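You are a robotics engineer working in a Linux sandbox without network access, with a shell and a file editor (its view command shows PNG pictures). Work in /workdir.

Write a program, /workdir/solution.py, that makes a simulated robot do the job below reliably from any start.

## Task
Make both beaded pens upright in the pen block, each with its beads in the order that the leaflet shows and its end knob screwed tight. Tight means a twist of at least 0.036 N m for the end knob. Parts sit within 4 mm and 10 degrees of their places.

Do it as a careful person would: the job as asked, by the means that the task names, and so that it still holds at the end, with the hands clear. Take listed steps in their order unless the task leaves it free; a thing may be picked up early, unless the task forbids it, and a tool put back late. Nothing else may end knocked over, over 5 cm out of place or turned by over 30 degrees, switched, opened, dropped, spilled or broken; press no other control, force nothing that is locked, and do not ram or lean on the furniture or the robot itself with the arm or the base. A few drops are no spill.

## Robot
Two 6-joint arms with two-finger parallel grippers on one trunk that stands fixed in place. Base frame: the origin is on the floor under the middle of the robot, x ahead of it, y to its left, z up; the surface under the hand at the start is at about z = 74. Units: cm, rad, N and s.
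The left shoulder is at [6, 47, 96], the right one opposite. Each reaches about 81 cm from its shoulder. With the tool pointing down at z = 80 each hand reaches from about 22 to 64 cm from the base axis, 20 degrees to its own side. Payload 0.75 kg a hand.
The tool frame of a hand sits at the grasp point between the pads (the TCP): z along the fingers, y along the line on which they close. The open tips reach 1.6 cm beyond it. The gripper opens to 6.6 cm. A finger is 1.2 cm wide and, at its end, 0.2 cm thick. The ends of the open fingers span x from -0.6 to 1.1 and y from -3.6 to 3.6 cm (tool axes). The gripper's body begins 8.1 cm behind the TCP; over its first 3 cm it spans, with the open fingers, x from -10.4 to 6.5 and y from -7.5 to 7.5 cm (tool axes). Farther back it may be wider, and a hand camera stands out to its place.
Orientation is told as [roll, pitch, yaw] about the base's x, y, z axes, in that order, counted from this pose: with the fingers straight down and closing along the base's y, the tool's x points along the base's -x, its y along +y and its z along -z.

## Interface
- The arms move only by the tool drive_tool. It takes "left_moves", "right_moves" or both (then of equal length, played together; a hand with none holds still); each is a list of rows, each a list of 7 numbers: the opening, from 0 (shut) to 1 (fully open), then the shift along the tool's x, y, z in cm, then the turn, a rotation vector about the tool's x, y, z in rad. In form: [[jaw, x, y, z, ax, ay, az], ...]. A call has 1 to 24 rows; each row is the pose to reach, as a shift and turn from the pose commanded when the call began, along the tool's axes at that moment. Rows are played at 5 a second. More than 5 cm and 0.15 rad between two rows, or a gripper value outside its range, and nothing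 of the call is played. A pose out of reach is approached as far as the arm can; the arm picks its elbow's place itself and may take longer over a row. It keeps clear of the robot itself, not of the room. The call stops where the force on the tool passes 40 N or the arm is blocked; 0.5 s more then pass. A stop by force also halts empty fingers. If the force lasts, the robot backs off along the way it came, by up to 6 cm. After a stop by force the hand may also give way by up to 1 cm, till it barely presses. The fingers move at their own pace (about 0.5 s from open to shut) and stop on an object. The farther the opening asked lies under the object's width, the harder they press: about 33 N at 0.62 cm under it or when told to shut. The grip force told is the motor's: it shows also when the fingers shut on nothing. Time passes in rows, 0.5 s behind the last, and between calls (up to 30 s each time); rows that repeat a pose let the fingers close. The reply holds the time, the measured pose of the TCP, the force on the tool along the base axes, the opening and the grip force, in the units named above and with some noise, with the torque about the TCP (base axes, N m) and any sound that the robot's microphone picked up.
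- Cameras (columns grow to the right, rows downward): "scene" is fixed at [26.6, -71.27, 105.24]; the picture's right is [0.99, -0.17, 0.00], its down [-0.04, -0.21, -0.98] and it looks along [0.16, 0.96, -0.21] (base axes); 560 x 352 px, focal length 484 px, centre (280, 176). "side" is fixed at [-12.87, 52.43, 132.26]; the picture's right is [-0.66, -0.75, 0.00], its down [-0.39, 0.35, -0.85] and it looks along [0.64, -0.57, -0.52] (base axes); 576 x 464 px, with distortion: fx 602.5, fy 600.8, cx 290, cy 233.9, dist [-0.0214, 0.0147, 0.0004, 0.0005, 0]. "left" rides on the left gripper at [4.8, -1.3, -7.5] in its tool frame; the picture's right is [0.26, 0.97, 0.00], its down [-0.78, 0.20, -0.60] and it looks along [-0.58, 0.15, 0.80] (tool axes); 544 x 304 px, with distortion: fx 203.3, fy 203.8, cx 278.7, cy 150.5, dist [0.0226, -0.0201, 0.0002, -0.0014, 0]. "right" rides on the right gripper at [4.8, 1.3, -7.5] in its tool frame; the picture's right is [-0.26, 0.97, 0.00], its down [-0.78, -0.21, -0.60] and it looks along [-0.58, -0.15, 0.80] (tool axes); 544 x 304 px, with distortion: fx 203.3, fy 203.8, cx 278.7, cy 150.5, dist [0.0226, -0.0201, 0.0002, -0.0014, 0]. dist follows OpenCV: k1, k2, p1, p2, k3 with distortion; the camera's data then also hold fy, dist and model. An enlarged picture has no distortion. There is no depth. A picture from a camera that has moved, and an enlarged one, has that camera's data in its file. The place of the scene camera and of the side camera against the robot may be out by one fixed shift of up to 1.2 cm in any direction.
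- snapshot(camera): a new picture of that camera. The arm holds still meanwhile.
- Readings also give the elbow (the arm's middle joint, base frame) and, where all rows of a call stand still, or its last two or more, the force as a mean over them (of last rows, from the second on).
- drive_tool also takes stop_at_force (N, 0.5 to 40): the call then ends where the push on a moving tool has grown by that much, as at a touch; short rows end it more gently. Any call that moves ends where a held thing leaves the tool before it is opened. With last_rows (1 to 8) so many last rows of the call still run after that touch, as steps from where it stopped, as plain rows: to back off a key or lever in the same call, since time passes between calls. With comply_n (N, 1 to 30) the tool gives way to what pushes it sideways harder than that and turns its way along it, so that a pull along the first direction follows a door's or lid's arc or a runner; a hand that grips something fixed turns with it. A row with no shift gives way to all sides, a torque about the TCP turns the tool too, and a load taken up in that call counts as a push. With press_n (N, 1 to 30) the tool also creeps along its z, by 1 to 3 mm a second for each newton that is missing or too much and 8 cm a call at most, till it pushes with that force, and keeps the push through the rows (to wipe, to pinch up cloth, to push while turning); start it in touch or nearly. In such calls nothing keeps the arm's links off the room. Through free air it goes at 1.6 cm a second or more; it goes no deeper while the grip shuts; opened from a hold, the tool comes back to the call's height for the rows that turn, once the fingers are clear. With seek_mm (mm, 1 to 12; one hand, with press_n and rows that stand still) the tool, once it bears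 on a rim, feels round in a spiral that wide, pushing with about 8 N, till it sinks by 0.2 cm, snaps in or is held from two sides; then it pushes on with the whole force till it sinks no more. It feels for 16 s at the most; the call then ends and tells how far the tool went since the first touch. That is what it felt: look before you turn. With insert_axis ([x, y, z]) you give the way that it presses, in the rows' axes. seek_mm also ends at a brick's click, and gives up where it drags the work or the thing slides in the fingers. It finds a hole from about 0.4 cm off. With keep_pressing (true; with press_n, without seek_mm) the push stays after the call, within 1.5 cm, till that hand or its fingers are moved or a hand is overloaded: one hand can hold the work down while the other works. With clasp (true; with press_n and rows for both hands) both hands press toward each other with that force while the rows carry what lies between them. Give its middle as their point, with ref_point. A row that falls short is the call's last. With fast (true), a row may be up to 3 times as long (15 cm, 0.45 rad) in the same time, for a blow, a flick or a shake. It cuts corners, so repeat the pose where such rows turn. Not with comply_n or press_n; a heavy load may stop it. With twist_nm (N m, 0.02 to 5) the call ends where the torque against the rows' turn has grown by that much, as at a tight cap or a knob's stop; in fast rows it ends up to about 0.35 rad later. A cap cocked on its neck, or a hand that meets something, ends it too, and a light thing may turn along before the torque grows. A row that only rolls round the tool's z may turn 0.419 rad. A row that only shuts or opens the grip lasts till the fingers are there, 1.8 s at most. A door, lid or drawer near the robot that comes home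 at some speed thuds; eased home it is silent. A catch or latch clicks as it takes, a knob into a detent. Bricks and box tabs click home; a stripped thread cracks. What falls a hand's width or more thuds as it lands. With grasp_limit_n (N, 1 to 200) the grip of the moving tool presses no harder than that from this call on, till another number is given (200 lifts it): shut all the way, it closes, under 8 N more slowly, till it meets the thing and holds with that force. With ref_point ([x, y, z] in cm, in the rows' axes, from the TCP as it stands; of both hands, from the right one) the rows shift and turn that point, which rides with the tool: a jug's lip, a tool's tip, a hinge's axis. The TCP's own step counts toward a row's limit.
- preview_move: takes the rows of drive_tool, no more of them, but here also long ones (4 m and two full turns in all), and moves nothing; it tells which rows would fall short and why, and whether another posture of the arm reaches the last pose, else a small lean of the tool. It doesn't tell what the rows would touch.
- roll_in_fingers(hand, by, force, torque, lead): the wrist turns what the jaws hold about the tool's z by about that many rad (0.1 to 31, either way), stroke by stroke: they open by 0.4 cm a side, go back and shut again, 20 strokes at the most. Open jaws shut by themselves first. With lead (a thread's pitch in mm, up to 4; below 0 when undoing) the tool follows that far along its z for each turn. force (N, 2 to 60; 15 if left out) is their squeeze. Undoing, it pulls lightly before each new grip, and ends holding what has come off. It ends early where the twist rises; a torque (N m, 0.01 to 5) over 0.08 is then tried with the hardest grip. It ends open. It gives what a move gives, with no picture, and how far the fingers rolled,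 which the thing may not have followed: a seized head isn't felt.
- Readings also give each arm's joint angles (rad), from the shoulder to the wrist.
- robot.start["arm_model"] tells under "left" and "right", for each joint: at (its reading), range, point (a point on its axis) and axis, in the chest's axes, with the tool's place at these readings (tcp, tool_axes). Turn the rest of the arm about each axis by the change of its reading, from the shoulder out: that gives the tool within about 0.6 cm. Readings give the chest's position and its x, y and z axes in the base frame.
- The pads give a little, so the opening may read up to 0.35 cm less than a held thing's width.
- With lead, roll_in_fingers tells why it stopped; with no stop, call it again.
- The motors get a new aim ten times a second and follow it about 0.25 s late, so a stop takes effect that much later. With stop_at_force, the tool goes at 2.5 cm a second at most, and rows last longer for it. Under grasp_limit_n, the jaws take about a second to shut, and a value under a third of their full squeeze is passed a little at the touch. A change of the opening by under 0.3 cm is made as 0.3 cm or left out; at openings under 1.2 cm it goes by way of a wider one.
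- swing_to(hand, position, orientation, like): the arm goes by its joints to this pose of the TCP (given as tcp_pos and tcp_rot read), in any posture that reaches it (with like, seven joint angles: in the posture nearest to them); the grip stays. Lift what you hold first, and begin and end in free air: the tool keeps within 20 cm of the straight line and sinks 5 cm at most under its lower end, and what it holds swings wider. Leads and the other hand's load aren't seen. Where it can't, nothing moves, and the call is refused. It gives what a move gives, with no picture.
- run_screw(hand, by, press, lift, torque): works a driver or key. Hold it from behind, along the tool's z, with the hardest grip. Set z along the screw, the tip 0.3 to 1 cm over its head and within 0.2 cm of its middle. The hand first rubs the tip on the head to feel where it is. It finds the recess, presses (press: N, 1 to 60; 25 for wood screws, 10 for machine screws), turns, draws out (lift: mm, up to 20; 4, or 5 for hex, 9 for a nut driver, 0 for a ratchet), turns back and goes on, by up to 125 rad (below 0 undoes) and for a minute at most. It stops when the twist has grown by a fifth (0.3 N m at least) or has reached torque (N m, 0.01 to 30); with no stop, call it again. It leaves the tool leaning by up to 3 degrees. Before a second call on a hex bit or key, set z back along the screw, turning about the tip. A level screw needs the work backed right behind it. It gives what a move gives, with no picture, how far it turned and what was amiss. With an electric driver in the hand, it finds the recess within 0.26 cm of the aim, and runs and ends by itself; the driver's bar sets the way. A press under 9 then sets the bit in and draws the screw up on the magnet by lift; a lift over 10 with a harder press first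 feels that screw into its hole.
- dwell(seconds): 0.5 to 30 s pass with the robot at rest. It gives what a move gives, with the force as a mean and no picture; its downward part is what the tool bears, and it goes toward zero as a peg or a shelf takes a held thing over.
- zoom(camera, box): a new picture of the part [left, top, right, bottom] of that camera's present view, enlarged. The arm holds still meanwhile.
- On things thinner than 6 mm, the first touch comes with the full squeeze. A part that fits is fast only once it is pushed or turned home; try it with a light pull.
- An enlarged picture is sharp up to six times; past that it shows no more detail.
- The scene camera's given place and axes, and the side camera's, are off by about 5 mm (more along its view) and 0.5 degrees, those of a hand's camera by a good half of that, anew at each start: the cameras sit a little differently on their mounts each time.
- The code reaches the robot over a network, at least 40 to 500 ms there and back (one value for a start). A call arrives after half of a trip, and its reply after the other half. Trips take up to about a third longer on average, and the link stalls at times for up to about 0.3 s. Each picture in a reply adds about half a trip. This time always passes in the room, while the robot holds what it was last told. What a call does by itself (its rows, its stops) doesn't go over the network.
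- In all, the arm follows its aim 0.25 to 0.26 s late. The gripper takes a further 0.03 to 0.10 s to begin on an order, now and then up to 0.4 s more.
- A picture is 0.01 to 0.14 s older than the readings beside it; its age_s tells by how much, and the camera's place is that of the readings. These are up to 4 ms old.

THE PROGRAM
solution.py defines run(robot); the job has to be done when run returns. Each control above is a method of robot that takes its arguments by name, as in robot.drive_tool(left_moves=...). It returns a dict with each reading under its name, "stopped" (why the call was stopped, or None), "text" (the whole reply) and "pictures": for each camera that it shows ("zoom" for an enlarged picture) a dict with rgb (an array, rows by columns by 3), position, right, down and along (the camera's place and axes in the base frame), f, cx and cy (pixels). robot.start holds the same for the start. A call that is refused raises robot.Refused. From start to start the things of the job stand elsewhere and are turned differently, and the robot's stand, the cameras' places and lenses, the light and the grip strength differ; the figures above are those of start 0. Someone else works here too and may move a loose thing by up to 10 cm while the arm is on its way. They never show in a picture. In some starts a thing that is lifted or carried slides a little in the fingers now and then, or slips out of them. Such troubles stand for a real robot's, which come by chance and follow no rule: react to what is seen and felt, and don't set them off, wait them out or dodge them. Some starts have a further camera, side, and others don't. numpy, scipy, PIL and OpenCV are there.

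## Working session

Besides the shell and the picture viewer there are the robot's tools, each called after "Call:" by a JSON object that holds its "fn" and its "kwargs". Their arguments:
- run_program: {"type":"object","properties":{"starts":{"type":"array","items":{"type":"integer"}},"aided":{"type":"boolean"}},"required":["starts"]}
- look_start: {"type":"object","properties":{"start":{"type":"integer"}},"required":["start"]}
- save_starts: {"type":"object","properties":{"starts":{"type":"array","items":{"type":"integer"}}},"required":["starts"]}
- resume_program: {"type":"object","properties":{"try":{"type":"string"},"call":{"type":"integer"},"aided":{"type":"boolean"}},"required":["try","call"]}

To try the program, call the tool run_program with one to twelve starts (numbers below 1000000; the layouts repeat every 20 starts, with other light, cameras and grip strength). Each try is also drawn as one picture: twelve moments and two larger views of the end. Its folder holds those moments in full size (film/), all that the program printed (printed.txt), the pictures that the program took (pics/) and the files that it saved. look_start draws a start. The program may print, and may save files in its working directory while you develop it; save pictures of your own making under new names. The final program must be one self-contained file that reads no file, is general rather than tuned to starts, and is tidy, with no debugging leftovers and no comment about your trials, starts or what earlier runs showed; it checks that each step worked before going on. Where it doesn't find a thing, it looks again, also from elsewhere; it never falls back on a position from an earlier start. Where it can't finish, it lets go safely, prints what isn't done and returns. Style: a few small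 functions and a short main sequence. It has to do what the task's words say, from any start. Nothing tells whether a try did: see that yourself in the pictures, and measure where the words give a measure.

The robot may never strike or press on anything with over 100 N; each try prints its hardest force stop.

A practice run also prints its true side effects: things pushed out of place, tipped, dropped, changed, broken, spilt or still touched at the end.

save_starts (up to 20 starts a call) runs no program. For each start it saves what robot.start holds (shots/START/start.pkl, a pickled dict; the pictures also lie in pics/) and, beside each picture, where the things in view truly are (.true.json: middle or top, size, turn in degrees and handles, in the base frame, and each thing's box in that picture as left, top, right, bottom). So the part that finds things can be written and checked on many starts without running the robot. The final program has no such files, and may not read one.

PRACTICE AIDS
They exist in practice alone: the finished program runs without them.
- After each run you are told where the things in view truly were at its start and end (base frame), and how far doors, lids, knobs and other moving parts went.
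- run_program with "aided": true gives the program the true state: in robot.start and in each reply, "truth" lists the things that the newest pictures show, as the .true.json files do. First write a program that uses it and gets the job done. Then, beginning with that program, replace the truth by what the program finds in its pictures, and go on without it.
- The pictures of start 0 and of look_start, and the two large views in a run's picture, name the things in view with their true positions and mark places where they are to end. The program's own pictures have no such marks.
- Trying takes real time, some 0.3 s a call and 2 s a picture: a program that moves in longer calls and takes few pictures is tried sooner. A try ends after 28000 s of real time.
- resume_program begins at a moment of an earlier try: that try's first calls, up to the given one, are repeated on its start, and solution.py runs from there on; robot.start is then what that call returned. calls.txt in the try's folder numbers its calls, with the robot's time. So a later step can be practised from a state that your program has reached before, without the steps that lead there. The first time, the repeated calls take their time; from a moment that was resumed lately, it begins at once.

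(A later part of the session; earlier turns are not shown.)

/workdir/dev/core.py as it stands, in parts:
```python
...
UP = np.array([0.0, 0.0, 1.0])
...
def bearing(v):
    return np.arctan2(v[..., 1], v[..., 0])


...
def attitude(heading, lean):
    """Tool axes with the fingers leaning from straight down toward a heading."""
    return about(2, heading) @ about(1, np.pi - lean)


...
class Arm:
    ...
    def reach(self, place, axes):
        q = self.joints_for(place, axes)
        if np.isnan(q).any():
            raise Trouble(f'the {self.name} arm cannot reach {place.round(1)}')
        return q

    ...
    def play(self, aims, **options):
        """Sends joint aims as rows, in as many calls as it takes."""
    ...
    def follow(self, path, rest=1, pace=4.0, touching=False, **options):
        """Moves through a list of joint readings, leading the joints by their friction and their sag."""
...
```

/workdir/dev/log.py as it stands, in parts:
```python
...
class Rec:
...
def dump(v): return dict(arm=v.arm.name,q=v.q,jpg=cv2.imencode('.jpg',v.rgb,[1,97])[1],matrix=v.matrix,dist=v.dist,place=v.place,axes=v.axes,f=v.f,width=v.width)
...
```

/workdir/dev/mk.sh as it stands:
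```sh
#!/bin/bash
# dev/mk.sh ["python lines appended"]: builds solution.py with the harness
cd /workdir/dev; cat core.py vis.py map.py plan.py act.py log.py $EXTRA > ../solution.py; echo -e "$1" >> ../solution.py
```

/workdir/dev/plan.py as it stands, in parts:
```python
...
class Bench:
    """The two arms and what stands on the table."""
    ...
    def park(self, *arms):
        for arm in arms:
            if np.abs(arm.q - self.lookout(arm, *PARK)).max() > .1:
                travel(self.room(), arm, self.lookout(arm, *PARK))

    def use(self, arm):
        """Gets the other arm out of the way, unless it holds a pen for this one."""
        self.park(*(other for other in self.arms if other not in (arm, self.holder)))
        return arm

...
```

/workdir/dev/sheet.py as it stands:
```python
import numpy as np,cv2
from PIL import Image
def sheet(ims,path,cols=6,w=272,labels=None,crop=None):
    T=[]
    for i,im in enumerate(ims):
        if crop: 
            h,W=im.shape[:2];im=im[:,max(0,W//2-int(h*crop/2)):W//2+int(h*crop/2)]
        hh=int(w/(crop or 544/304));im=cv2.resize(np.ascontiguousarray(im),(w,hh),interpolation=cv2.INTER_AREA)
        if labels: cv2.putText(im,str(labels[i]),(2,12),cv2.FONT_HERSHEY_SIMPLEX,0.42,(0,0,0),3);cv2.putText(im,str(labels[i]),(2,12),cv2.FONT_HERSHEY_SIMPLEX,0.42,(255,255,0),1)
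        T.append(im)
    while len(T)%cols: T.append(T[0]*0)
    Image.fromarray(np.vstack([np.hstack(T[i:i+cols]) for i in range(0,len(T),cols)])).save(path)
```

```bash
cd /workdir; cat dev/vis.py dev/map.py
```

```text
# ---------------------------------------------------------------- parts and how they look

# hue, its tolerance, least and most saturation
COLOURS = {'purple': (283, 25, .27, 1.1), 'white': (None, None, -.1, .3), 'green': (105, 20, .38, 1.1), 'red': (2, 9, .56, 1.1),
           'yellow': (48, 10, .55, 1.1), 'blue': (214, 16, .33, 1.1), 'orange': (26, 8, .63, 1.1), 'pink': (-14, 14, .22, .57),
           'gold': (39, 13, .63, 1.1), 'teal': (170, 20, .35, 1.1), 'wood': (20, 16, .3, .75)}


def likeness(rgb, colour):
    """How well each pixel has a colour, from 0 to 1."""
    hue, tolerance, least, most = COLOURS[colour]
    h, s, v = cv2.split(cv2.cvtColor(rgb.astype(np.float32) / 255, cv2.COLOR_RGB2HSV))
    if hue is None:
        tone = np.minimum((.065 - np.abs(1 - rgb[..., ::2].sum(2) / (2.0 * rgb[..., 1] + 2))) / .04, (v - .35) / .1).astype(np.float32)
    else:
        tone = (tolerance - np.abs((h - hue + 180) % 360 - 180)) / (.6 * tolerance)
    return np.clip(np.minimum.reduce([tone, (s - least) / .08, (most - s) / .08, (v - .16) / .08]) + .5, 0, 1)


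def lathe(profile, sides=24):
    """The corners of a body of revolution about z, from its (radius, height) pairs."""
    angles = np.arange(sides) * 2 * np.pi / sides
    return np.array([(r * np.cos(a), r * np.sin(a), z) for r, z in profile for a in angles], np.float32)


def outlines(corners, count=56):
    """Points and outward normals spread along the convex hulls of many sets of pixels."""
    angles = np.arange(40, dtype=np.float32) * np.float32(np.pi / 20) + np.float32(.03)
    extreme = (np.stack([np.cos(angles), np.sin(angles)], 1) @ corners.transpose(0, 2, 1)).argmax(2)
    rows = np.arange(len(corners))[:, None]
    hull = corners[rows, extreme]
    sides = np.roll(hull, -1, 1) - hull
    lengths = np.sqrt((sides ** 2).sum(2)) + 1e-5
    ends = lengths.cumsum(1) / lengths.sum(1, keepdims=True)
    marks = (np.arange(count) + .5) / count
    side = np.searchsorted((ends + rows).ravel(), marks + rows) - 40 * rows
    along = sides[rows, side] / lengths[rows, side, None]
    back = (ends[rows, side] - marks) * lengths.sum(1, keepdims=True)
    return hull[rows, side] + sides[rows, side] - along * back[..., None], along[..., ::-1] * [1, -1]


def rate(views, part, centres, axes, blur):
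    """How well a part's outlines, at each of many poses, lie on edges of the right colours."""
    total = np.zeros(len(centres))
    for view in views:
        for corners, colour, weight, face in part:
            middle = centres.mean(0) + axes[0] @ corners.mean(0)
            step = max(blur * view.f / norm(middle - view.place), 1.3)
            pixels = view.project(centres[:, None] + corners @ axes.transpose(0, 2, 1))
            points, normals = outlines(pixels.reshape(len(centres), -1, 2).astype(np.float32))
            layers = view.layers(colour, step)
            inner, outer = (cv2.remap(layers, (points + side * step * normals).astype(np.float32), None, cv2.INTER_LINEAR,
                                      borderMode=cv2.BORDER_REPLICATE) for side in (-1, 1))
            change = inner - outer
            contrast = np.sqrt((change[..., :3] ** 2).sum(2))
            if colour == 'dark':
                score = np.tanh(-2 * change[..., :3].mean(2))
            else:
                score = (contrast / (contrast + .25) + min(blur / .04, 1) * change[..., 3]) / 2 * (np.minimum(inner, outer)[..., :3].max(2) > BLACK)
            facing = np.clip(4 * face * (axes[:, :, 2] * unit(view.place - centres)).sum(1) - .6, 0, 1) if face else 1
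            total += weight * facing * score.mean(1)
    return total / len(views)


def fit(views, part, centre, axes, shift, swing):
    """Moves a part from a guess onto its outlines in the views; gives its centre, axes and score.

    shift (cm) and swing (rad) tell how far off the guess may be, along and about its own axes.
    """
    random = np.random.default_rng(0)
    spread = np.r_[np.ones(3) * shift, np.ones(3) * swing]
    mean, root = np.zeros(6), np.eye(6)
    for blur in np.repeat(np.geomspace(max(np.max(shift) / 2, .04), .01, 6), 3):
        tries = mean + random.standard_normal((160, 6)) @ root
        centres = centre + (tries[:, :3] * spread[:3]) @ axes.T
        turned = axes @ Rotation.from_rotvec(tries[:, 3:] * spread[3:]).as_matrix()
        scores = rate(views, part, centres, turned, blur) - .004 * (tries ** 2).sum(1)
        best = tries[np.argsort(-scores)[:20]]
        root = np.linalg.cholesky(.75 * (best - mean).T @ (best - mean) / len(best) + .25 * root.T @ root).T
        mean = best.mean(0)
    centre, axes = centre + axes @ (mean[:3] * spread[:3]), axes @ turn(mean[3:] * spread[3:])
    return centre, axes, rate(views, part, centre[None], axes[None], .03)[0]


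BLACK = np.log(45)


def ball(radius, height):
    angles = np.linspace(-1, 1, 9) * np.arcsin(height / 2 / radius)
    return lathe(zip(radius * np.cos(angles), radius * np.sin(angles)), 18)


def bead(body, colour, depth):
    """Pieces of a part: corners, colour, weight, and the end of the axis from which alone it shows."""
    return [(body, colour, 1, 0)] + [(lathe([(.175, face * depth)], 12), 'dark', .5, face) for face in (1, -1)]


FACETED = lathe([(.52, -.745), (.97, -.355), (.97, .355), (.52, .745)], 6)
SPACER = lathe([(.59, -.5), (.715, -.365), (.715, .365), (.59, .5)], 16)
KNOB = [(lathe([(.632, -.64), (.632, .44), (.413, .7)], 12), None, 1, 0), (lathe([(.632, .44), (.413, .7)], 12), 'white', 1, 0),
        (lathe([(.413, .7)], 12), None, .5, 1)]
HOLE = [(lathe([(.65, 0)]), 'dark', 1, 0)]
ROD = [(lathe([(.15, -length), (.15, -.2), (.065, 0)], 12), None, 1, 0) for length in (2.5, .45)] + [(lathe([(.065, 0)], 12), None, .6, 1)]
BEADS = {c: bead(ball(.8, 1.43), c, .6) for c in ('purple', 'red', 'blue', 'pink')}
BEADS.update({c: bead(ball(1.05, 1.93), c, .875) for c in ('white', 'orange')})
BEADS.update({c: bead(FACETED, c, .655) for c in ('green', 'yellow')})
BEADS['gold'] = bead(SPACER, 'gold', .43) + [(lathe([(.59, .5)], 16), None, .5, 1)]
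BEADS['knob'] = KNOB
RADIUS = {name: norm(pieces[0][0][:, :2], axis=1).max() for name, pieces in BEADS.items()}
HALF = dict(purple=.715, red=.715, blue=.715, pink=.715, white=.965, orange=.965, green=.745, yellow=.745, gold=.5, knob=.68)


def fit_loose(views, name, centre):
    """Finds a bead or a knob that may lie any way up; gives its centre and axes."""
    part = BEADS[name]
    radius = norm(part[0][0], axis=1).mean()
    turns = Rotation.random(1500, 0).as_matrix()
    found = [fit(views, part, centre, np.eye(3), .45, [0, 0, .4])]
    centre = fit(views, [(ball(radius, 1.9 * radius), part[0][1], 1, 0)], centre, np.eye(3), .45, 0)[0]
    found.append(fit(views, part, centre, np.eye(3), .1, [0, 0, .4]))
    for axes in turns[np.argsort(-rate(views, part, np.tile(centre, (len(turns), 1)), turns, .07))[:3]]:
        found.append(fit(views, part, centre, axes, .08, .12))
    centre, axes, _ = max(found, key=lambda f: f[2] + .05 * (f[1][2, 2] > .9999))
    return centre, axes @ about(0, np.pi * (axes[2, 2] < 0 and name != 'knob'))


def filled(view, thing):
    """The share of a bead's outline that is filled with its colour."""
    mask = np.zeros(view.rgb.shape[:2], np.uint8)
    corners = view.project(thing.centre + .85 * thing.pieces()[0] @ thing.axes.T)
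    cv2.fillConvexPoly(mask, cv2.convexHull(corners.astype(np.int32)), 1)
    return cv2.mean(likeness(view.rgb, thing.name), mask)[0]


def scores(views, part, centre, axes):
    """How well a part at a pose shows in each view."""
    return np.array([rate([view], part, centre[None], axes[None], .03)[0] for view in views])


# ---------------------------------------------------------------- the table from above

TABLE, BOARD, CELL = 74.0, 74.9, .2
XS, YS = np.arange(16, 84, CELL), np.arange(-56, 56, CELL)
CELLS = lattice(XS, YS).reshape(len(XS), len(YS), 2)
STENCIL = CELL * np.arange(-75, 76)


def cell(points):
    """The index into a map of the table at some points."""
    return tuple(np.clip(np.rint((points[..., k] - axis[0]) / CELL).astype(int), 0, len(axis) - 1) for k, axis in enumerate((XS, YS)))


def disc(radius):
    reach = np.arange(-int(radius / CELL + .5), int(radius / CELL + .5) + 1)
    return (np.hypot(*np.meshgrid(reach, reach)) <= radius / CELL + .3).astype(np.uint8)


def sample(view, image, points):
    """What an image of a view shows at some points; NaN outside it and where the black hands hide them."""
    hands = cv2.morphologyEx((view.rgb.max(2) < 70).astype(np.uint8), cv2.MORPH_OPEN, np.ones((15, 15)), borderValue=0)
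    image = image.astype(np.float32)
    image[cv2.dilate(hands, np.ones((9, 9))) > 0] = np.nan
    pixels = view.project(points).reshape(*points.shape[:2], 2).astype(np.float32)
    return cv2.remap(image, pixels, None, cv2.INTER_LINEAR, borderValue=(np.nan,) * 4)


def level(z):
    return np.dstack([CELLS, np.full(CELLS.shape[:2], z)])


def mosaic(views, z):
    """The plane at a height as most views show it."""
    stack = np.sort([sample(v, v.rgb, level(z)) for v in views], 0)
    middle = np.isfinite(stack).sum(0, keepdims=True) // 2
    return np.nan_to_num(np.take_along_axis(stack, middle, 0)[0])


def carve(views, ground):
    """How high things may stand: all that no two views see the table through."""
    coarse, heights = CELLS[::3, ::3], np.arange(TABLE + .6, TABLE + 22, .7)
    points = np.concatenate([np.dstack([coarse, np.full(coarse.shape[:2], z)]) for z in heights])
    clear, seen = np.zeros((2, *points.shape[:2]))
    for view in views:
        change = np.log(sample(view, view.rgb, level(TABLE)) + 10) - np.log(ground + 10)
        change = np.abs(change - np.nanmedian(change[::4, ::4], (0, 1))).max(2)
        change = cv2.dilate(np.nan_to_num(change, nan=-1), np.ones((3, 3)))
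        drop = (view.place[2] - TABLE) / np.maximum(view.place[2] - points[..., 2:], 1e-3)
        feet = (view.place[:2] + (points[..., :2] - view.place[:2]) * drop - CELLS[0, 0]) / CELL
        behind = cv2.remap(change, feet[..., ::-1].astype(np.float32), None, cv2.INTER_NEAREST, borderValue=-1)
        seen += behind >= 0
        clear += (behind >= 0) & (behind < .13)
    solid = ((seen >= 3) & (clear < np.maximum(2, .2 * seen))).reshape(len(heights), *coarse.shape[:2])
    top = TABLE + .7 * np.cumprod(solid, 0).sum(0)
    return cv2.resize(top, None, fx=3, fy=3, interpolation=cv2.INTER_NEAREST)[1:len(XS) + 1, 1:len(YS) + 1]


def slopes(points):
    """The heights of steep slopes, as the leaflet's, that lead up to some points; strays don't count."""
    cones = points[:, 2] - 2.1 * norm(CELLS[1::4, 1::4, None] - points[:, :2], axis=3)
    third = np.sort(np.dstack([cones, np.full((*cones.shape[:2], 3), TABLE)]), 2)[..., -3]
    return cv2.resize(third.astype(np.float32), (len(YS), len(XS)))


def average(maps):
    """The mean of the views' maps, a little less where few views see a place."""
    return (np.nansum(maps, 0) / (np.isfinite(maps).sum(0) + .5)).astype(np.float32)


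def coloured(views, colour, z):
    """The share of the views that show a colour at each place of a plane."""
    return average([sample(v, likeness(v.rgb, colour), level(z)) for v in views])


def gleaming(views, radius, z):
    """The share of the views that show a bright spot of some size at each place of a plane."""
    maps = []
    for view in views:
        tone = sample(view, cv2.GaussianBlur(np.log(view.rgb[..., 0] + 10.0), (0, 0), .7), level(z))
        spot, around = (cv2.morphologyEx(np.nan_to_num(tone, nan=9), cv2.MORPH_OPEN, disc(k * radius)) for k in (.5, 1.35))
        maps.append(np.tanh((spot - around) / .1) + 0 * tone)
    return average(maps)


def stencil(image, yaw, regions):
    """At each place, a weighted sum of a map's means over some regions around it."""
    u, v = (lattice(STENCIL, STENCIL) @ about(2, yaw)[:2, :2]).T.reshape(2, len(STENCIL), -1)
    kernel = sum(weight * mask / mask.sum() for weight, mask in regions(u, v))
    rim = min(np.flatnonzero(kernel.any(0))[0], np.flatnonzero(kernel.any(1))[0])
    return cv2.filter2D(image, -1, kernel[rim:len(kernel) - rim, rim:len(kernel) - rim].astype(np.float32))


def find_oblong(image, length, width, holes=()):
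    """The best place for a rectangle in a map: its score, its centre and its axes."""
    def regions(u, v):
        outside = np.maximum(np.abs(u) - length / 2, np.abs(v) - width / 2)
        return [(1, outside < -.1), (-.5, np.abs(outside - .9) < .5)] + [(-.25, np.hypot(u - at, v) < .5) for at in holes]

    yaw = 0
    for step in (.1, .012):
        yaw = max(yaw + step * np.arange(-16, 16) if step > .05 else yaw + step * np.arange(-6, 7),
                  key=lambda angle: stencil(image, angle, regions).max())
    score = stencil(image, yaw, regions)
    return score.max(), CELLS[np.unravel_index(score.argmax(), score.shape)], about(2, yaw)


def blobs(image, radius, inside=1, outside=-1):
    return stencil(image, 0, lambda u, v: [(inside, np.hypot(u, v) < .85 * radius), (outside, np.abs(np.hypot(u, v) - radius - .7) < .3)])


def summits(score, least):
    """The cells of a map's local maxima, best first."""
    return sorted(map(tuple, np.argwhere((score >= cv2.dilate(score, disc(1.0))) & (score > least))), key=lambda at: -score[at])


def find_spots(views, name, free, mat):
    """The places that look most like a bead or a knob, best first."""
    colour, radius, heights = ('white', .55, (1.2, 2.1)) if name == 'knob' else (name, RADIUS[name], (.9, 1.9))
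    backdrop = dict(white=-.4, gold=.2).get(colour, 0) * coloured(views, 'wood', BOARD) + (.2 * (mat - 1) if name == 'knob' else 0)
    scores = []
    for z in TABLE + np.array(heights):
        share = coloured(views, colour, z)
        scores.append(blobs(share, radius) + blobs(backdrop.astype(np.float32), radius, 0, 1))
        if name == 'white':
            scores[-1] = np.maximum(scores[-1], blobs(share * gleaming(views, radius, z), .9, 1, -2))
    return [np.append(CELLS[at], TABLE + heights[int(scores[1][at] > scores[0][at])]) for at in summits(np.maximum(*scores) * free, .2)]
```

```bash
cd /workdir; ls; ls runs | tail -22; cat dev/x_fric.py dev/x_prev.py; cat dev/ed.py dev/k.py; mkdir -p bak; cp -r dev bak/dev_0335 2>/dev/null; du -sh bak; df -h . | tail -1
```

```text
dev
pics
runs
shots
solution.py
start0
v
027_start16
027_start18
027_start2
027_start3
027_start5
027_start6
027_start8
028_start17
028_start19
029_start0
029_start5
029_start8
030_start0
031_start0
031_start5
031_start8
032_start0
033_start0
033_start5
033_start8
034_start0
035_start0

def run(robot):
    robot=ROBOT[0]=Rec(robot);B=Bench(robot);D=[]
    arm=B.arms[0];B.park(B.arms[1])
    place=np.array((52,2,96.));R=attitude(bearing(place-arm.shoulder),.45)
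    def series(name,n,rows,**o):
        arm.follow([arm.reach(place+UP,R)]);arm.follow([arm.reach(place,R)],rest=3);Q=[arm.q]
        for k in range(n):
            arm.note(robot.drive_tool(left_moves=rows(k),**o));Q.append(arm.q)
        Q=np.array(Q);p=arm.read_pose(Q)[0]@about(2,Q[0,0])
        P(name,'\nelbow',np.diff(Q[:,2])*1e3,'\nj3',np.diff(Q[:,3])*1e3,'\nj0',np.diff(Q[:,0])*1e3,'\nx',np.diff(p[:,0])*10,'\ny',np.diff(p[:,1])*10,'\nz',np.diff(p[:,2])*10)
    np.set_printoptions(precision=1,linewidth=220,formatter={'float':lambda x:'%5.1f'%x})
    z=[1,0,0,0,0,0,0]
    series('zero1',12,lambda k:[z])
    series('zero8',12,lambda k:[z]*8)
    series('tiny',12,lambda k:[[1,0,0,.002*(-1)**k,0,0,0]])
    series('tiny8',12,lambda k:[[1,0,0,.002*(-1)**k,0,0,0]]*8)
    series('small',12,lambda k:[[1,0,0,.03*(-1)**k,0,0,0]]*2)
    series('roll',12,lambda k:[[1,0,0,0,0,0,.1*(-1)**k]]*2)
    series('out and back',12,lambda k:[[1,0,0,-1,0,0,0],z,z])
    series('out and back slow',12,lambda k:[[1,0,0,-1+.1*i,0,0,0] for i in range(11)]+[z])

def run(robot):
    robot=ROBOT[0]=Rec(robot);B=Bench(robot);D=[]
    arm=B.arms[0];B.park(B.arms[1]);first=0
    for y in (0,18):
      for heading in (0,-1.5,1.2,-2.6):
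        for lean in (-.4,0,.5,1.2):
            R=attitude(heading,lean);q=arm.joints_for(np.array([42.,y,99]),R)
            if np.isnan(q).any(): continue
            arm.follow([q])
            for z in (76,84,92):
                xs=np.arange(42,19,-1.);p,A=arm.read_pose(arm.aim);goals=np.c_[xs,0*xs+y,0*xs+z]
                rows=[[1,*map(float,A.T@(g-p)),0,0,0] for g in goals]
                r=robot.preview_move(left_moves=rows)
                if first<3: P({k:v for k,v in r.items() if k!='pictures'});first+=1
                D.append((goals,A,r['text']))
    pickle.dump(D,open('prev.pkl','wb'))
import sys
def sub(f,a,b,n=1):
    p=f'/workdir/dev/{f}.py';s=open(p).read()
    assert s.count(a)>=1,(f,a)
    assert n!=1 or s.count(a)==1,(f,a,s.count(a))
    open(p,'w').write(s.replace(a,b))
def between(f,a,z,b):
    p=f'/workdir/dev/{f}.py';s=open(p).read();i=s.index(a);j=s.index(z,i+1) if z else len(s)
    open(p,'w').write(s[:i]+b+s[j:])
# helpers to look at keep.pkl
import os;os.environ['PARTS']='core vis map plan act'
exec(open('/workdir/dev/off.py').read())
def und(d):
    v=View.__new__(View);v.__dict__.update(d);v.cache={};v.rgb=cv2.imdecode(d['jpg'],1);return v
def keep(run):
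    return {k:(label,[und(d) for d in V],c0,R0,c,R) for k,label,V,c0,R0,c,R in pickle.load(open(f'/workdir/runs/{run}/keep.pkl','rb'))}
def crop(v,im,c,r=1.2,size=400):
    p=v.project(c)[0];h=int(r*v.f/norm(c-v.place));M=np.array([[size/2/h,0,size/2-p[0]*size/2/h],[0,size/2/h,size/2-p[1]*size/2/h]])
    return cv2.warpAffine(im,M,(size,size),flags=cv2.INTER_CUBIC),M
def show(v,part,c,R,r=1.2,size=400,at=None,label=None):
    im,M=crop(v,v.rgb,c if at is None else at,r,size)
    for corners,colour,w,face in part:
        if face and face*R[:,2]@unit(v.place-c)<.15: continue
        for x in outlines(v.project(c+corners@R.T).astype(np.float32)[None])[0][0]: cv2.circle(im,tuple(np.clip((M@[*x,1])*16,-1e6,1e6).astype(int).tolist()),16,(255,0,255),-1,cv2.LINE_AA,4)
    if label: cv2.putText(im,label,(3,14),0,.45,(255,0,0),1,cv2.LINE_AA)
    return im
def grid(ims,path,cols=4):
    ims=list(ims)
    while len(ims)%cols: ims.append(ims[0]*0)
    cv2.imwrite(path,np.vstack([np.hstack(ims[i:i+cols]) for i in range(0,len(ims),cols)])[...,::-1])
272K	bak
/dev/vda        252G  3.2G   78G   4% /
```

```bash
cd /workdir; cat runs/030_start0/log.txt | cut -c1-140 | head -70; grep -n "at \[" runs/035_start0/log.txt | head -50 | cut -c1-170
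```

```text
 201 == 17 t=0 thread teal pen
 206   #0 yellow [ 57.33 -14.89  74.8 ] moved [0.02 0.01 0.03] tilt 1 sc [1.09 1.08] body [0.66 0.62]
 212   grip r [ 57.04 -15.01  75.88] lean 0.45 w 1.65 F [-9.2 -8.2  2.7]
 213   picked yellow bead [0.23 0.   1.08]
 218   #2 held hold [ 0.13 -0.    1.09] was [0.23 0.   1.08] turned 1.4 sc 0.97 w 1.65
 218   #3 hover_over_rod [51.33 -2.38 90.88] moved [-0.36 -0.45 -0.04] tilt 0 sc [0.83 0.76]
 219     at [-0.39  0.4  22.48] want [-0. -0. 14.] dq [  1.14 -18.9   11.44  -1.3   -9.83   1.85] F [14.9, 14.8, 0.8]
 220     at [-0.57  0.48 15.06] want [-0. -0.  9.] dq [ 1.69 -7.65 -4.54 -1.67  6.65  1.85] F [-6.3, -6.8, 0.8]
 221     at [ 0.97 -1.    8.02] want [-0.  -0.   5.5] dq [-3.78 -4.71  1.22  5.56 -0.54 -5.85] F [0.0, 0.8, 2.6]
 222     at [-0.31  0.59  3.33] want [-0. -0.  3.] dq [ 0.45 -0.23 -0.39  1.87 -0.59 -2.35] F [-1.9, -2.6, 1.3]
 222   lowered [-0.31  0.59 10.78] mm
 225     at [0.76 1.23 2.68] want [-0. -0. -4.] dq [  0.76  -3.44 -13.69  -0.59   9.3   -3.75] F [1.5, 2.1, 3.4]
 226     at [  1.31   1.68 -19.5 ] want [ -0.   -0.  -20.9] dq [  1.64   5.74 -14.07  -4.5    4.55   6.86] F [0.6, 0.7, 3.7]
 227   #5 check_through [51.46 -2.22 90.9 ] moved [ 0.   -0.01 -0.12] tilt 0 sc [0.59]
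 228     at [ -0.98   0.52 -66.2 ] want [ -0.81  -0.   -68.5 ] dq [ 0.46 -4.44  1.61  1.18 -1.04 -2.45] F [2.0, 0.4, 4.1]
 228   release yellow bead [51.24 -2.32 85.  ] r [50.96 -2.54 86.04] lean 0.45 w 1.65 F [2.  0.4 4.1]
 232   #6 end [51.25 -2.42 84.03] moved [ 0.01 -0.1   0.06] tilt 2 sc [0.62]
 232 END t=402
7: 258     at [-0.11 -0.06 17.25] want z 17.0 ask [ -4. -30.  76.  44. -78.] got [ -5. -28.  71.  45. -70.] sag [ -1.  20. -16.   6.  15.]
8: 259     at [ 0.29  0.1  12.08] want z 12.0 ask [  1.   1.  16.   0. -22.] got [  0.  -0.  21.   2. -28.] sag [ -1.  20. -13.  10.   9.]
9: 260     at [-0.23 -0.18  9.95] want z 7.0 ask [-0.  8.  0. -1.  0.] got [-0.  3.  1. -0.  1.] sag [ -1.  16. -13.  10.   9.]
10: 261     at [-0.02 -1.15  8.41] want z 7.0 ask [ 0.  5. -0.  1. -2.] got [ 0.  2.  1. -7. -3.] sag [ -1.  13. -13.  -0.   8.]
11: 262     at [-0.36  1.67  4.2 ] want z 7.0 ask [ 0.  3. -0.  7. -1.] got [-0.  6.  3. 18. -3.] sag [-1. 16. -7.  9.  4.]
12: 263     at [-1.06 -0.06  4.03] want z 4.2 ask [ -0.  -0.  -0. -10.  -2.] got [  0.  -1.   0. -11.   3.] sag [-1. 16. -7.  8. 13.]
13: 264     at [ 1.52 -0.7   6.49] want z 4.0 ask [ 0.  1. -0.  1. -6.] got [-0. -0. -4. -3. -8.] sag [ -1.  16. -14.   2.  11.]
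14: 265     at [1.51 0.12 6.47] want z 6.5 ask [ 0. -1.  0.  3.  8.] got [-0.  0. -0.  5.  0.] sag [ -1.  16. -14.   3.   5.]
15: 266     at [-1.73  0.92  4.97] want z 6.5 ask [-0. -1.  0. -1.  8.] got [ 0. -0.  1.  3. 17.] sag [ -1.  16. -14.  10.  11.]
16: 267     at [-1.33 -0.45 14.39] want z 17.0 ask [  0. -12. -16.  -8.  14.] got [  1. -11. -11. -14.  13.] sag [-1. 16. -9.  6. 11.]
17: 268     at [ 0.69  0.54 14.52] want z 12.0 ask [ -1.   3.   5.   8. -14.] got [  1.  -0.   4.   4. -16.] sag [ -1.  14. -10.   3.   9.]
18: 269     at [ 0.44 -0.1   9.64] want z 7.0 ask [-0. 12.  0. -3.  2.] got [ 1.  7.  2. -7. -2.] sag [ -1.  10. -10.  -0.   2.]
19: 270     at [-0.83  0.78  4.17] want z 7.0 ask [0. 4. 0. 0. 2.] got [ 0.  9. -1.  3.  6.] sag [ -1.  14. -10.   4.   6.]
20: 271     at [ 0.46 -0.75  4.45] want z 4.2 ask [-0.  1. -0. -4. -4.] got [-0.  0.  0. -8. -7.] sag [ -1.  14. -10.   1.   4.]
21: 272     at [-2.95  1.67 12.58] want z 17.0 ask [ -3. -16. -11.  14.  20.] got [ -1. -15.  -2.  17.  24.] sag [ 0. 14. -3.  4.  7.]
22: 273     at [ 0.69 -1.07 14.37] want z 12.0 ask [ -2.   2.   2.  -1. -18.] got [ -4.   0.  -1.   0. -18.] sag [-1. 13. -5.  4.  7.]
23: 274     at [0.48 0.75 8.17] want z 7.0 ask [ 0. 12.  0.  6.  2.] got [ 0. 10.  1. 11. -2.] sag [-1. 11. -5.  8. -1.]
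24: 275     at [-0.28 -0.47  4.61] want z 3.5 ask [-0.  7.  0. -4.  1.] got [ 0.  4.  2. -8. -0.] sag [-1.  9.  1.  5. -1.]
25: 276     at [-0.56  1.08 -0.65] want z 3.5 ask [ 0.  2. -0.  3. -2.] got [ 1.  9. -0.  7. -0.] sag [-1. 14.  1.  9.  1.]
26: 277     at [-0.   -0.46  1.09] want z -0.6 ask [-0.  0. -0. -6. -3.] got [-0.  0. -6. -9.  5.] sag [-1. 14. -8.  6. 12.]
28: 280     at [ 2.15 -0.2  -0.12] want z -9.0 ask [ 0. 17.  0.  0. -4.] got [  2.   4.  -0.  -5. -12.] sag [-1. 14. -8.  6. 12.]
30: 284     at [-29.58 -16.46  49.72] want z 49.2 ask [-181.  139. -283.  475.  533.] got [-183.  149. -301.  480.  536.] sag [ -3.  21. -16.   4.  12.]
33: 289     at [-1.02 -0.08  4.43] want z 17.0 ask [  0.   6.  10. -16. -27.] got [ -0.  24.  14. -16. -29.] sag [-3.  1.  7.  6. -0.]
34: 290     at [-0.11 -0.45  4.48] want z 12.0 ask [  0. -15.   7.  -2. -11.] got [ 0.  1.  0. -4. -5.] sag [-3. 13.  1.  5.  5.]
35: 291     at [ 1.12  0.58 15.69] want z 17.0 ask [ -0. -19.  -4.   4.   7.] got [  1. -12. -12.   6.  11.] sag [-3. 19. -6.  7.  8.]
36: 292     at [ 1.97  1.1  14.5 ] want z 12.0 ask [ -1.  -3.  19.  -5. -17.] got [ -0.  -3.  13.  -0. -19.] sag [ -3.  19. -11.  10.   6.]
37: 293     at [-0.35 -1.29 10.95] want z 7.0 ask [-0. 11.  0. -4.  9.] got [  0.   3.   5. -14.   6.] sag [-3. 12. -3.  3.  4.]
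38: 294     at [-0.62  0.17  5.27] want z 7.0 ask [ 0.  6.  0.  7. -3.] got [ 1.  9. -1.  7.  0.] sag [-3. 14. -3.  2.  7.]
39: 295     at [-0.66  0.32  3.69] want z 3.5 ask [-0.  4. -0. -2. -4.] got [ 0.  3.  0.  0. -0.] sag [-3. 14. -3.  4.  9.]
40: 296     at [0.73 0.79 4.3 ] want z 3.5 ask [-0.  1. -0. -3. -3.] got [ 0.  0. -1.  1. -6.] sag [-3. 14. -3.  7.  7.]
41: 297     at [-0.06 -0.31  5.41] want z 3.5 ask [-0.  1.  0. -4.  4.] got [-0. -1. -4. -3.  9.] sag [ -3.  14. -10.   7.  11.]
42: 298     at [1.02 1.58 4.12] want z 3.5 ask [ 0.  3.  0.  2. -1.] got [ 3.  3. -0. -2. -5.] sag [  2.  14. -10.   0.   6.]
43: 299     at [-0.08  0.2   3.57] want z 3.5 ask [-0.  1.  0. -8.  6.] got [ 1.  0.  1. -9.  5.] sag [  2.  14. -10.  -1.   6.]
45: 302     at [ -0.54   0.47 -11.26] want z -9.0 ask [-0. 21.  0. -1. -4.] got [-2. 22.  4.  7. -9.] sag [  2.  14. -10.  -1.   6.]
49: 311   #9 seat [54.05  8.83 86.61] moved [ 0.01  0.08 -0.08] tilt 1 sc [0.36] filled 0.70
```

```bash
cd /workdir; grep -l "out and back" runs/*/log.txt; cat $(grep -l "out and back" runs/*/log.txt | tail -1) | cut -c1-120
```

```text
runs/032_start0/log.txt
  15 zero1 
elbow [  0.5  -0.1   0.4   1.1  -0.5   0.2   0.1   0.8  -0.4   1.3   0.0  -0.2] 
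j3 [  0.0   0.0   0.0  -0.0   0.1   0.0   0.0  -0.0  -0.0   0.0   0.0  -0.1] 
j0 [ -0.0   0.1   0.0   0.0   0.2   0.1  -0.0  -0.1   0.0   0.1  -0.0  -0.4] 
x [  0.0   0.1  -0.1  -0.0   0.2  -0.1  -0.0  -0.3   0.0  -0.1  -0.0   0.1] 
y [ -0.0   0.1   0.0   0.0   0.1   0.1   0.0  -0.1  -0.0   0.1   0.0  -0.3] 
z [ -0.3  -0.2  -0.2  -0.2  -0.2  -0.2  -0.2  -0.3  -0.2  -0.2  -0.1  -0.2]
  29 zero8 
elbow [  0.3  -0.1   0.4   0.7   1.3   0.3   0.1  -0.1  -0.2  -0.0  -0.1   0.1] 
j3 [  0.0   0.0   0.0   0.0   0.0   0.0   0.0  -0.0  -0.0  -0.0  -0.0   0.0] 
j0 [ -0.0   0.1  -0.0   0.1   0.1   0.0  -0.0   0.0   0.0  -0.1   0.0   0.1] 
x [ -0.0  -0.0  -0.0   0.0  -0.0  -0.2  -0.0   0.0   0.0   0.2   0.0  -0.1] 
y [  0.0   0.1   0.0   0.1   0.1   0.0   0.0  -0.0  -0.0  -0.1  -0.0   0.1] 
z [  0.5   0.5   0.4   0.5   0.4   0.5   0.4   0.2   0.4   0.4   0.3   0.1]
  43 tiny 
elbow [  0.0   0.7   0.1   0.0   0.7   1.1   0.0   0.1   0.0   0.0   0.9   1.1] 
j3 [ -0.0   0.0   0.5  -0.0  -0.0   0.0   0.0  -0.0  -0.0   0.0  -0.0   0.0] 
j0 [  0.0   0.1  -0.3   0.0  -0.1   0.0   0.0  -0.1   0.0   0.0  -0.1   0.0] 
x [ -0.0  -0.1  -0.1  -0.0  -0.1  -0.0   0.0  -0.1  -0.0   0.0  -0.0  -0.0] 
y [ -0.0   0.1  -0.1  -0.0  -0.1   0.0   0.0  -0.1  -0.0   0.0  -0.1   0.0] 
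z [ -0.1  -0.1  -0.0  -0.1   0.0  -0.1   0.0  -0.0  -0.1   0.0  -0.0  -0.0]
  57 tiny8 
elbow [  0.4  -0.6   2.1   1.5   0.2  -0.1   0.6   0.3  -0.1  -0.0   0.4  -0.1] 
j3 [ -0.0   0.0   0.0   0.0   0.0   0.0  -0.1   0.9   0.0   0.1  -0.0   0.0] 
j0 [  0.0   0.1   0.0   0.0   0.0  -0.0  -0.3  -0.3  -0.0   0.2   0.0  -0.0] 
x [ -0.0   0.2  -0.1  -0.1  -0.1   0.0   0.0   0.0   0.0   0.0  -0.0   0.0] 
y [ -0.0   0.1   0.0   0.0   0.0   0.0  -0.2   0.0   0.0   0.1  -0.0   0.0] 
z [  0.4   0.5  -0.0   0.2   0.1   0.2   0.2   0.2   0.2   0.0   0.2   0.2]
  71 small 
elbow [  0.0   0.1   0.7   0.0   0.1   0.6  -0.0  -0.2   7.4   1.2   0.1   0.1] 
j3 [  0.0  -1.0   0.0   0.0  -0.0   0.0  -0.0  -0.0   0.1  -0.0   0.0  -0.0] 
j0 [  0.0   0.2   0.1   0.0  -0.1  -0.0   0.0  -0.1   0.4  -0.1   0.1  -0.1] 
x [  0.0  -0.1  -0.1   0.0  -0.1  -0.0   0.0   0.1  -0.2  -0.1  -0.1  -0.1] 
y [  0.0  -0.1   0.1   0.0  -0.1   0.0  -0.0  -0.1   0.3  -0.1   0.1  -0.1] 
z [  0.0  -0.0  -0.1   0.0  -0.0  -0.1   0.1   0.2  -2.1  -0.0  -0.0  -0.0]
  85 roll 
elbow [ 10.7  11.6  -1.3  -0.3  -1.4  -3.2  -9.5   7.3  -1.2  -5.7  -0.3   3.4] 
j3 [ -0.1  -1.1   1.2   1.8  -1.9  -1.2   1.2   1.9  -2.0  -0.1  -0.0   0.1] 
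j0 [ -0.2  -0.2   0.6  -0.6   0.2  -0.5   0.6  -0.4   0.1  -0.2  -0.0   0.2] 
x [ -0.2  -0.2  -1.7   0.5   0.8   0.0   1.0  -0.0  -0.3  -0.2   0.7  -0.8] 
y [ -0.1  -0.3   0.6  -0.1  -0.2  -0.6   0.6   0.1  -0.3  -0.1  -0.0   0.1] 
z [ -3.5  -3.6  -0.5   0.4   1.0   0.8   3.4  -2.1  -0.1   1.7   0.3  -1.5]
  99 out and back 
elbow [ 13.0  -2.4  -1.7  -3.3   1.4   8.6  -0.1  -0.0   0.4  -0.1   1.7  -4.9] 
j3 [ -0.1   0.6  -0.1  -0.5   0.0   0.0  -0.0  -0.0   0.0   0.2   0.0  -0.1] 
j0 [ -0.3   0.1  -0.2   0.1   0.1   0.0   0.0   0.0   0.0   0.7   0.1  -0.3] 
x [ -2.2   0.5   0.6  -0.1   0.4  -1.2   0.0   0.0  -0.2   0.8  -0.5   0.2] 
y [ -0.2   0.2  -0.1  -0.0   0.1   0.0  -0.0  -0.0   0.0   0.5   0.1  -0.2] 
z [  7.4   1.0   0.9   0.8  -0.2  -3.2   0.3   0.1   0.1   1.1  -1.2   1.9]
 113 out and back slow 
elbow [ 14.8   1.5   1.0  -3.1 -13.2   8.7   6.2  -6.9   4.9  -6.9   7.1  -8.9] 
j3 [ -0.1  -1.8  -0.2  -0.0  -0.1   0.0  -0.0  -0.0   0.0  -0.1   0.0  -0.0] 
j0 [ -0.2   0.5  -0.7  -0.1  -0.2   0.1  -0.1  -0.0   0.1  -0.2   0.1  -0.1] 
x [ -1.6  -1.2   1.2  -0.7   1.6  -0.9  -0.8   0.6  -0.8   1.4  -1.6   1.2] 
y [ -0.1   0.0  -0.5  -0.1  -0.2   0.1  -0.1  -0.0   0.1  -0.2   0.1  -0.1] 
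z [ -5.6  -0.5  -0.3   0.3   0.8  -3.0  -1.6   2.5  -1.9   3.3  -2.7   2.7]
```

```bash
cd /workdir; cat > dev/x_noise.py <<'EOF'

def run(robot):
    robot=ROBOT[0]=Rec(robot);B=Bench(robot);D=[];rng=np.random.default_rng(int(abs(robot.start['left_tcp_pos'][0])*100))
    arm=B.arms[0];B.park(B.arms[1])
    def go(name,aims,**o):
        arm.play(aims,**o);r=arm.reply
        D.append(dict(name=name,aim=arm.aim.copy(),q=arm.q.copy(),F=np.array(r['left_ft_force']),M=np.array(r['left_moment']),t=r['time'],raw=r['left_joint angles'],n=len(aims)))
    for place,lean in (((50,2,96.),.45),((38,8,95.),0)):
        place=np.array(place);R=attitude(bearing(place-arm.shoulder),lean)
        arm.follow([arm.reach(place+UP,R)]);arm.follow([arm.reach(place,R)],rest=3);base=arm.aim.copy();e=np.eye(6)
        for k in range(3): go('zero',[arm.aim]*5)
        for size in (.1,.01,.002):
            for k in range(10): go(f'roll{size}',[base+e[5]*size*(k%2==0)]*5)
        for size in (.0005,.002,.006):
            for k in range(10): go(f'sh{size}',[base+e[1]*size*(k%2==0)]*5)
        for k in range(8): go('slow',[base+e[1]*.006*((i/12) if k%2==0 else 1-i/12) for i in range(1,13)]+[base+e[1]*.006*(k%2==0)]*4)
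        for k in range(14): go('down',[base+e[1]*.002*k]*5)
        base=arm.aim.copy()
        for j in (3,4):
            for k in range(12): go(f'j{j}',[base+e[j]*.003*(k if k<5 else 8-k)]*5)
    pickle.dump(D,open('noise.pkl','wb'))
EOF
EXTRA=x_noise.py dev/mk.sh
```

```text
(no output)
```

Call:
{"fn": "run_program", "kwargs": {"starts": [0,5]}}

```text
start 0: the program ran to its end; ended at 392 s after 223 calls; force stops 0; side effects: none; picture: runs/036_start0/film.png
truly, at the start (base frame, cm): pen block middle [53.7, 4.7, 75.9], turned 89.0 degrees; round bead middle [42.9, -4.3, 74.7], turned -89.0 degrees; spacer bead middle [38.3, -11.9, 75.8], turned -93.0 degrees; large bead middle [41.1, 8.9, 75.0], turned 41.0 degrees; faceted bead middle [52.2, -8.2, 74.9], turned 163.0 degrees; round bead middle [58.3, -4.9, 74.7], turned -77.0 degrees; pen blank middle [37.4, 23.5, 76.2], turned -84.0 degrees; faceted bead middle [57.0, -14.8, 74.7], turned 14.0 degrees; round bead middle [44.7, -18.4, 75.6], turned 156.0 degrees; large bead middle [35.8, 11.9, 75.0], turned -59.0 degrees; spacer bead middle [48.3, -12.3, 75.8], turned -93.0 degrees; round bead middle [36.7, 5.2, 74.7], turned -139.0 degrees; pen blank middle [38.0, 18.0, 76.2], turned -84.0 degrees; end knob middle [54.0, 16.0, 74.7], turned 14.0 degrees; end knob middle [45.9, 9.1, 74.7], turned -143.0 degrees; spindle knob middle [40.9, 36.5, 75.1], turned -90.0 degrees
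truly, at the end (base frame, cm): pen block middle [53.7, 4.7, 75.9], turned 89.0 degrees; round bead middle [42.9, -4.3, 74.7], turned -89.0 degrees; spacer bead middle [38.3, -11.9, 75.8], turned -93.0 degrees; large bead middle [41.1, 8.9, 75.0], turned 41.0 degrees; faceted bead middle [52.2, -8.2, 74.9], turned 163.0 degrees; round bead middle [58.3, -4.9, 74.7], turned -77.0 degrees; pen blank middle [37.4, 23.5, 76.2], turned -84.0 degrees; faceted bead middle [57.0, -14.8, 74.7], turned 14.0 degrees; round bead middle [44.7, -18.4, 75.6], turned 156.0 degrees; large bead middle [35.8, 11.9, 75.0], turned -59.0 degrees; spacer bead middle [48.3, -12.3, 75.8], turned -93.0 degrees; round bead middle [36.7, 5.2, 74.7], turned -139.0 degrees; pen blank middle [38.0, 18.0, 76.2], turned -84.0 degrees; end knob middle [54.0, 16.0, 74.7], turned 14.0 degrees; end knob middle [45.9, 9.1, 74.7], turned -143.0 degrees; pen rest middle [40.8, 21.1, 75.0], turned -84.0 degrees

start 5: the program ran to its end; ended at 423 s after 223 calls; force stops 0; side effects: none; picture: runs/036_start5/film.png
truly, at the start (base frame, cm): pen block middle [42.8, -10.8, 75.9], turned -89.0 degrees; round bead middle [48.9, -17.7, 74.7], turned 68.0 degrees; spacer bead middle [40.9, -22.4, 75.8], turned -90.0 degrees; large bead middle [30.6, -10.3, 75.0], turned -145.0 degrees; faceted bead middle [36.2, -4.4, 74.7], turned -131.0 degrees; round bead middle [32.3, -27.3, 74.7], turned 169.0 degrees; pen blank middle [43.4, 10.0, 76.2], turned -99.0 degrees; faceted bead middle [50.7, -26.2, 75.6], turned -122.0 degrees; round bead middle [35.3, -14.6, 74.7], turned -149.0 degrees; large bead middle [51.6, -9.4, 75.0], turned -140.0 degrees; spacer bead middle [50.9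, -22.4, 75.8], turned -90.0 degrees; round bead middle [61.0, -25.7, 74.7], turned -78.0 degrees; pen blank middle [42.5, 4.4, 76.2], turned -99.0 degrees; end knob middle [29.4, -6.4, 74.7], turned 83.0 degrees; end knob middle [36.6, -8.4, 74.7], turned -83.0 degrees; pen rest middle [46.0, 6.7, 75.0], turned -99.0 degrees
truly, at the end (base frame, cm): pen block middle [42.8, -10.8, 75.9], turned -89.0 degrees; round bead middle [48.9, -17.7, 74.7], turned 68.0 degrees; spacer bead middle [40.9, -22.4, 75.8], turned -90.0 degrees; large bead middle [30.6, -10.3, 75.0], turned -145.0 degrees; faceted bead middle [36.2, -4.4, 74.7], turned -131.0 degrees; round bead middle [32.3, -27.3, 74.7], turned 169.0 degrees; pen blank middle [43.4, 10.0, 76.2], turned -99.0 degrees; faceted bead middle [50.7, -26.2, 75.6], turned -122.0 degrees; round bead middle [35.3, -14.6, 74.7], turned -149.0 degrees; large bead middle [51.6, -9.4, 75.0], turned -140.0 degrees; spacer bead middle [50.9, -22.4, 75.8], turned -90.0 degrees; round bead middle [61.0, -25.7, 74.7], turned -78.0 degrees; pen blank middle [42.5, 4.4, 76.2], turned -99.0 degrees; end knob middle [29.4, -6.4, 74.7], turned 83.0 degrees; end knob middle [36.6, -8.4, 74.7], turned -83.0 degrees; pen rest middle [46.0, 6.7, 75.0], turned -99.0 degrees
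```

```bash
cd /workdir; cat dev/off.py | head -30; cat > dev/an4.py <<'EOF'
import os;os.environ['PARTS']='core'
exec(open('/workdir/dev/off.py').read())
import matplotlib;matplotlib.use('Agg')
EOF
dev/py -c "import matplotlib" ; cat dev/py
```

```text
import sys,pickle,glob,time,os
for _f in os.environ.get('PARTS','core vis').split():
    if os.path.exists(f'/workdir/dev/{_f}.py'): exec(compile(open(f'/workdir/dev/{_f}.py').read(),_f,'exec'))
from sheet import *
np.set_printoptions(precision=2,suppress=True,linewidth=200)
class Fake: pass
def undump(d):
    v=View.__new__(View);v.__dict__.update(d);v.cache={};return v
def draw(v,part,c,R,im=None,col=(255,0,255)):
    im=v.rgb.copy() if im is None else im
    for corners,colour,w,face in part:
        if face and face*R[:,2]@unit(v.place-c)<.15: continue
        p=v.project(c+corners@R.T).astype(np.float32)
        pts,_=outlines(p[None]);
        for x in pts[0]: cv2.circle(im,tuple(np.clip(x*16,-1e6,1e6).astype(int).tolist()),16,col,-1,cv2.LINE_AA,4)
    return im
def groups(f):
    L=pickle.load(open(f,'rb'));G={}
    for t,d in L['close']: G.setdefault(tuple(t['centre']),(t,[]))[1].append(undump(d))
    return list(G.values())
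import json,warnings;warnings.simplefilter('ignore')
def logfile(s): return [f for f in sorted(glob.glob(f'/workdir/runs/*_start{s}/log.pkl')) if f.split('/')[3][:3] in('008','009','027','028')][-1]
def layout(s):
    L=pickle.load(open(logfile(s),'rb'));T={}
    for f in glob.glob(f'/workdir/shots/{s}/pics/*.true.json'):
        for t in json.load(open(f))['things']: T[tuple(t['centre'])]=t
    return [undump(d) for d in L['views']],list(T.values()),L
#!/bin/bash
cd /workdir; OMP_NUM_THREADS=1 PYTHONDONTWRITEBYTECODE=1 PYTHONPATH=$PYTHONPATH:/workdir:/workdir/dev exec python "$@"Traceback (most recent call last):
  File "<string>", line 1, in <module>
    import matplotlib
ModuleNotFoundError: No module named 'matplotlib'
```

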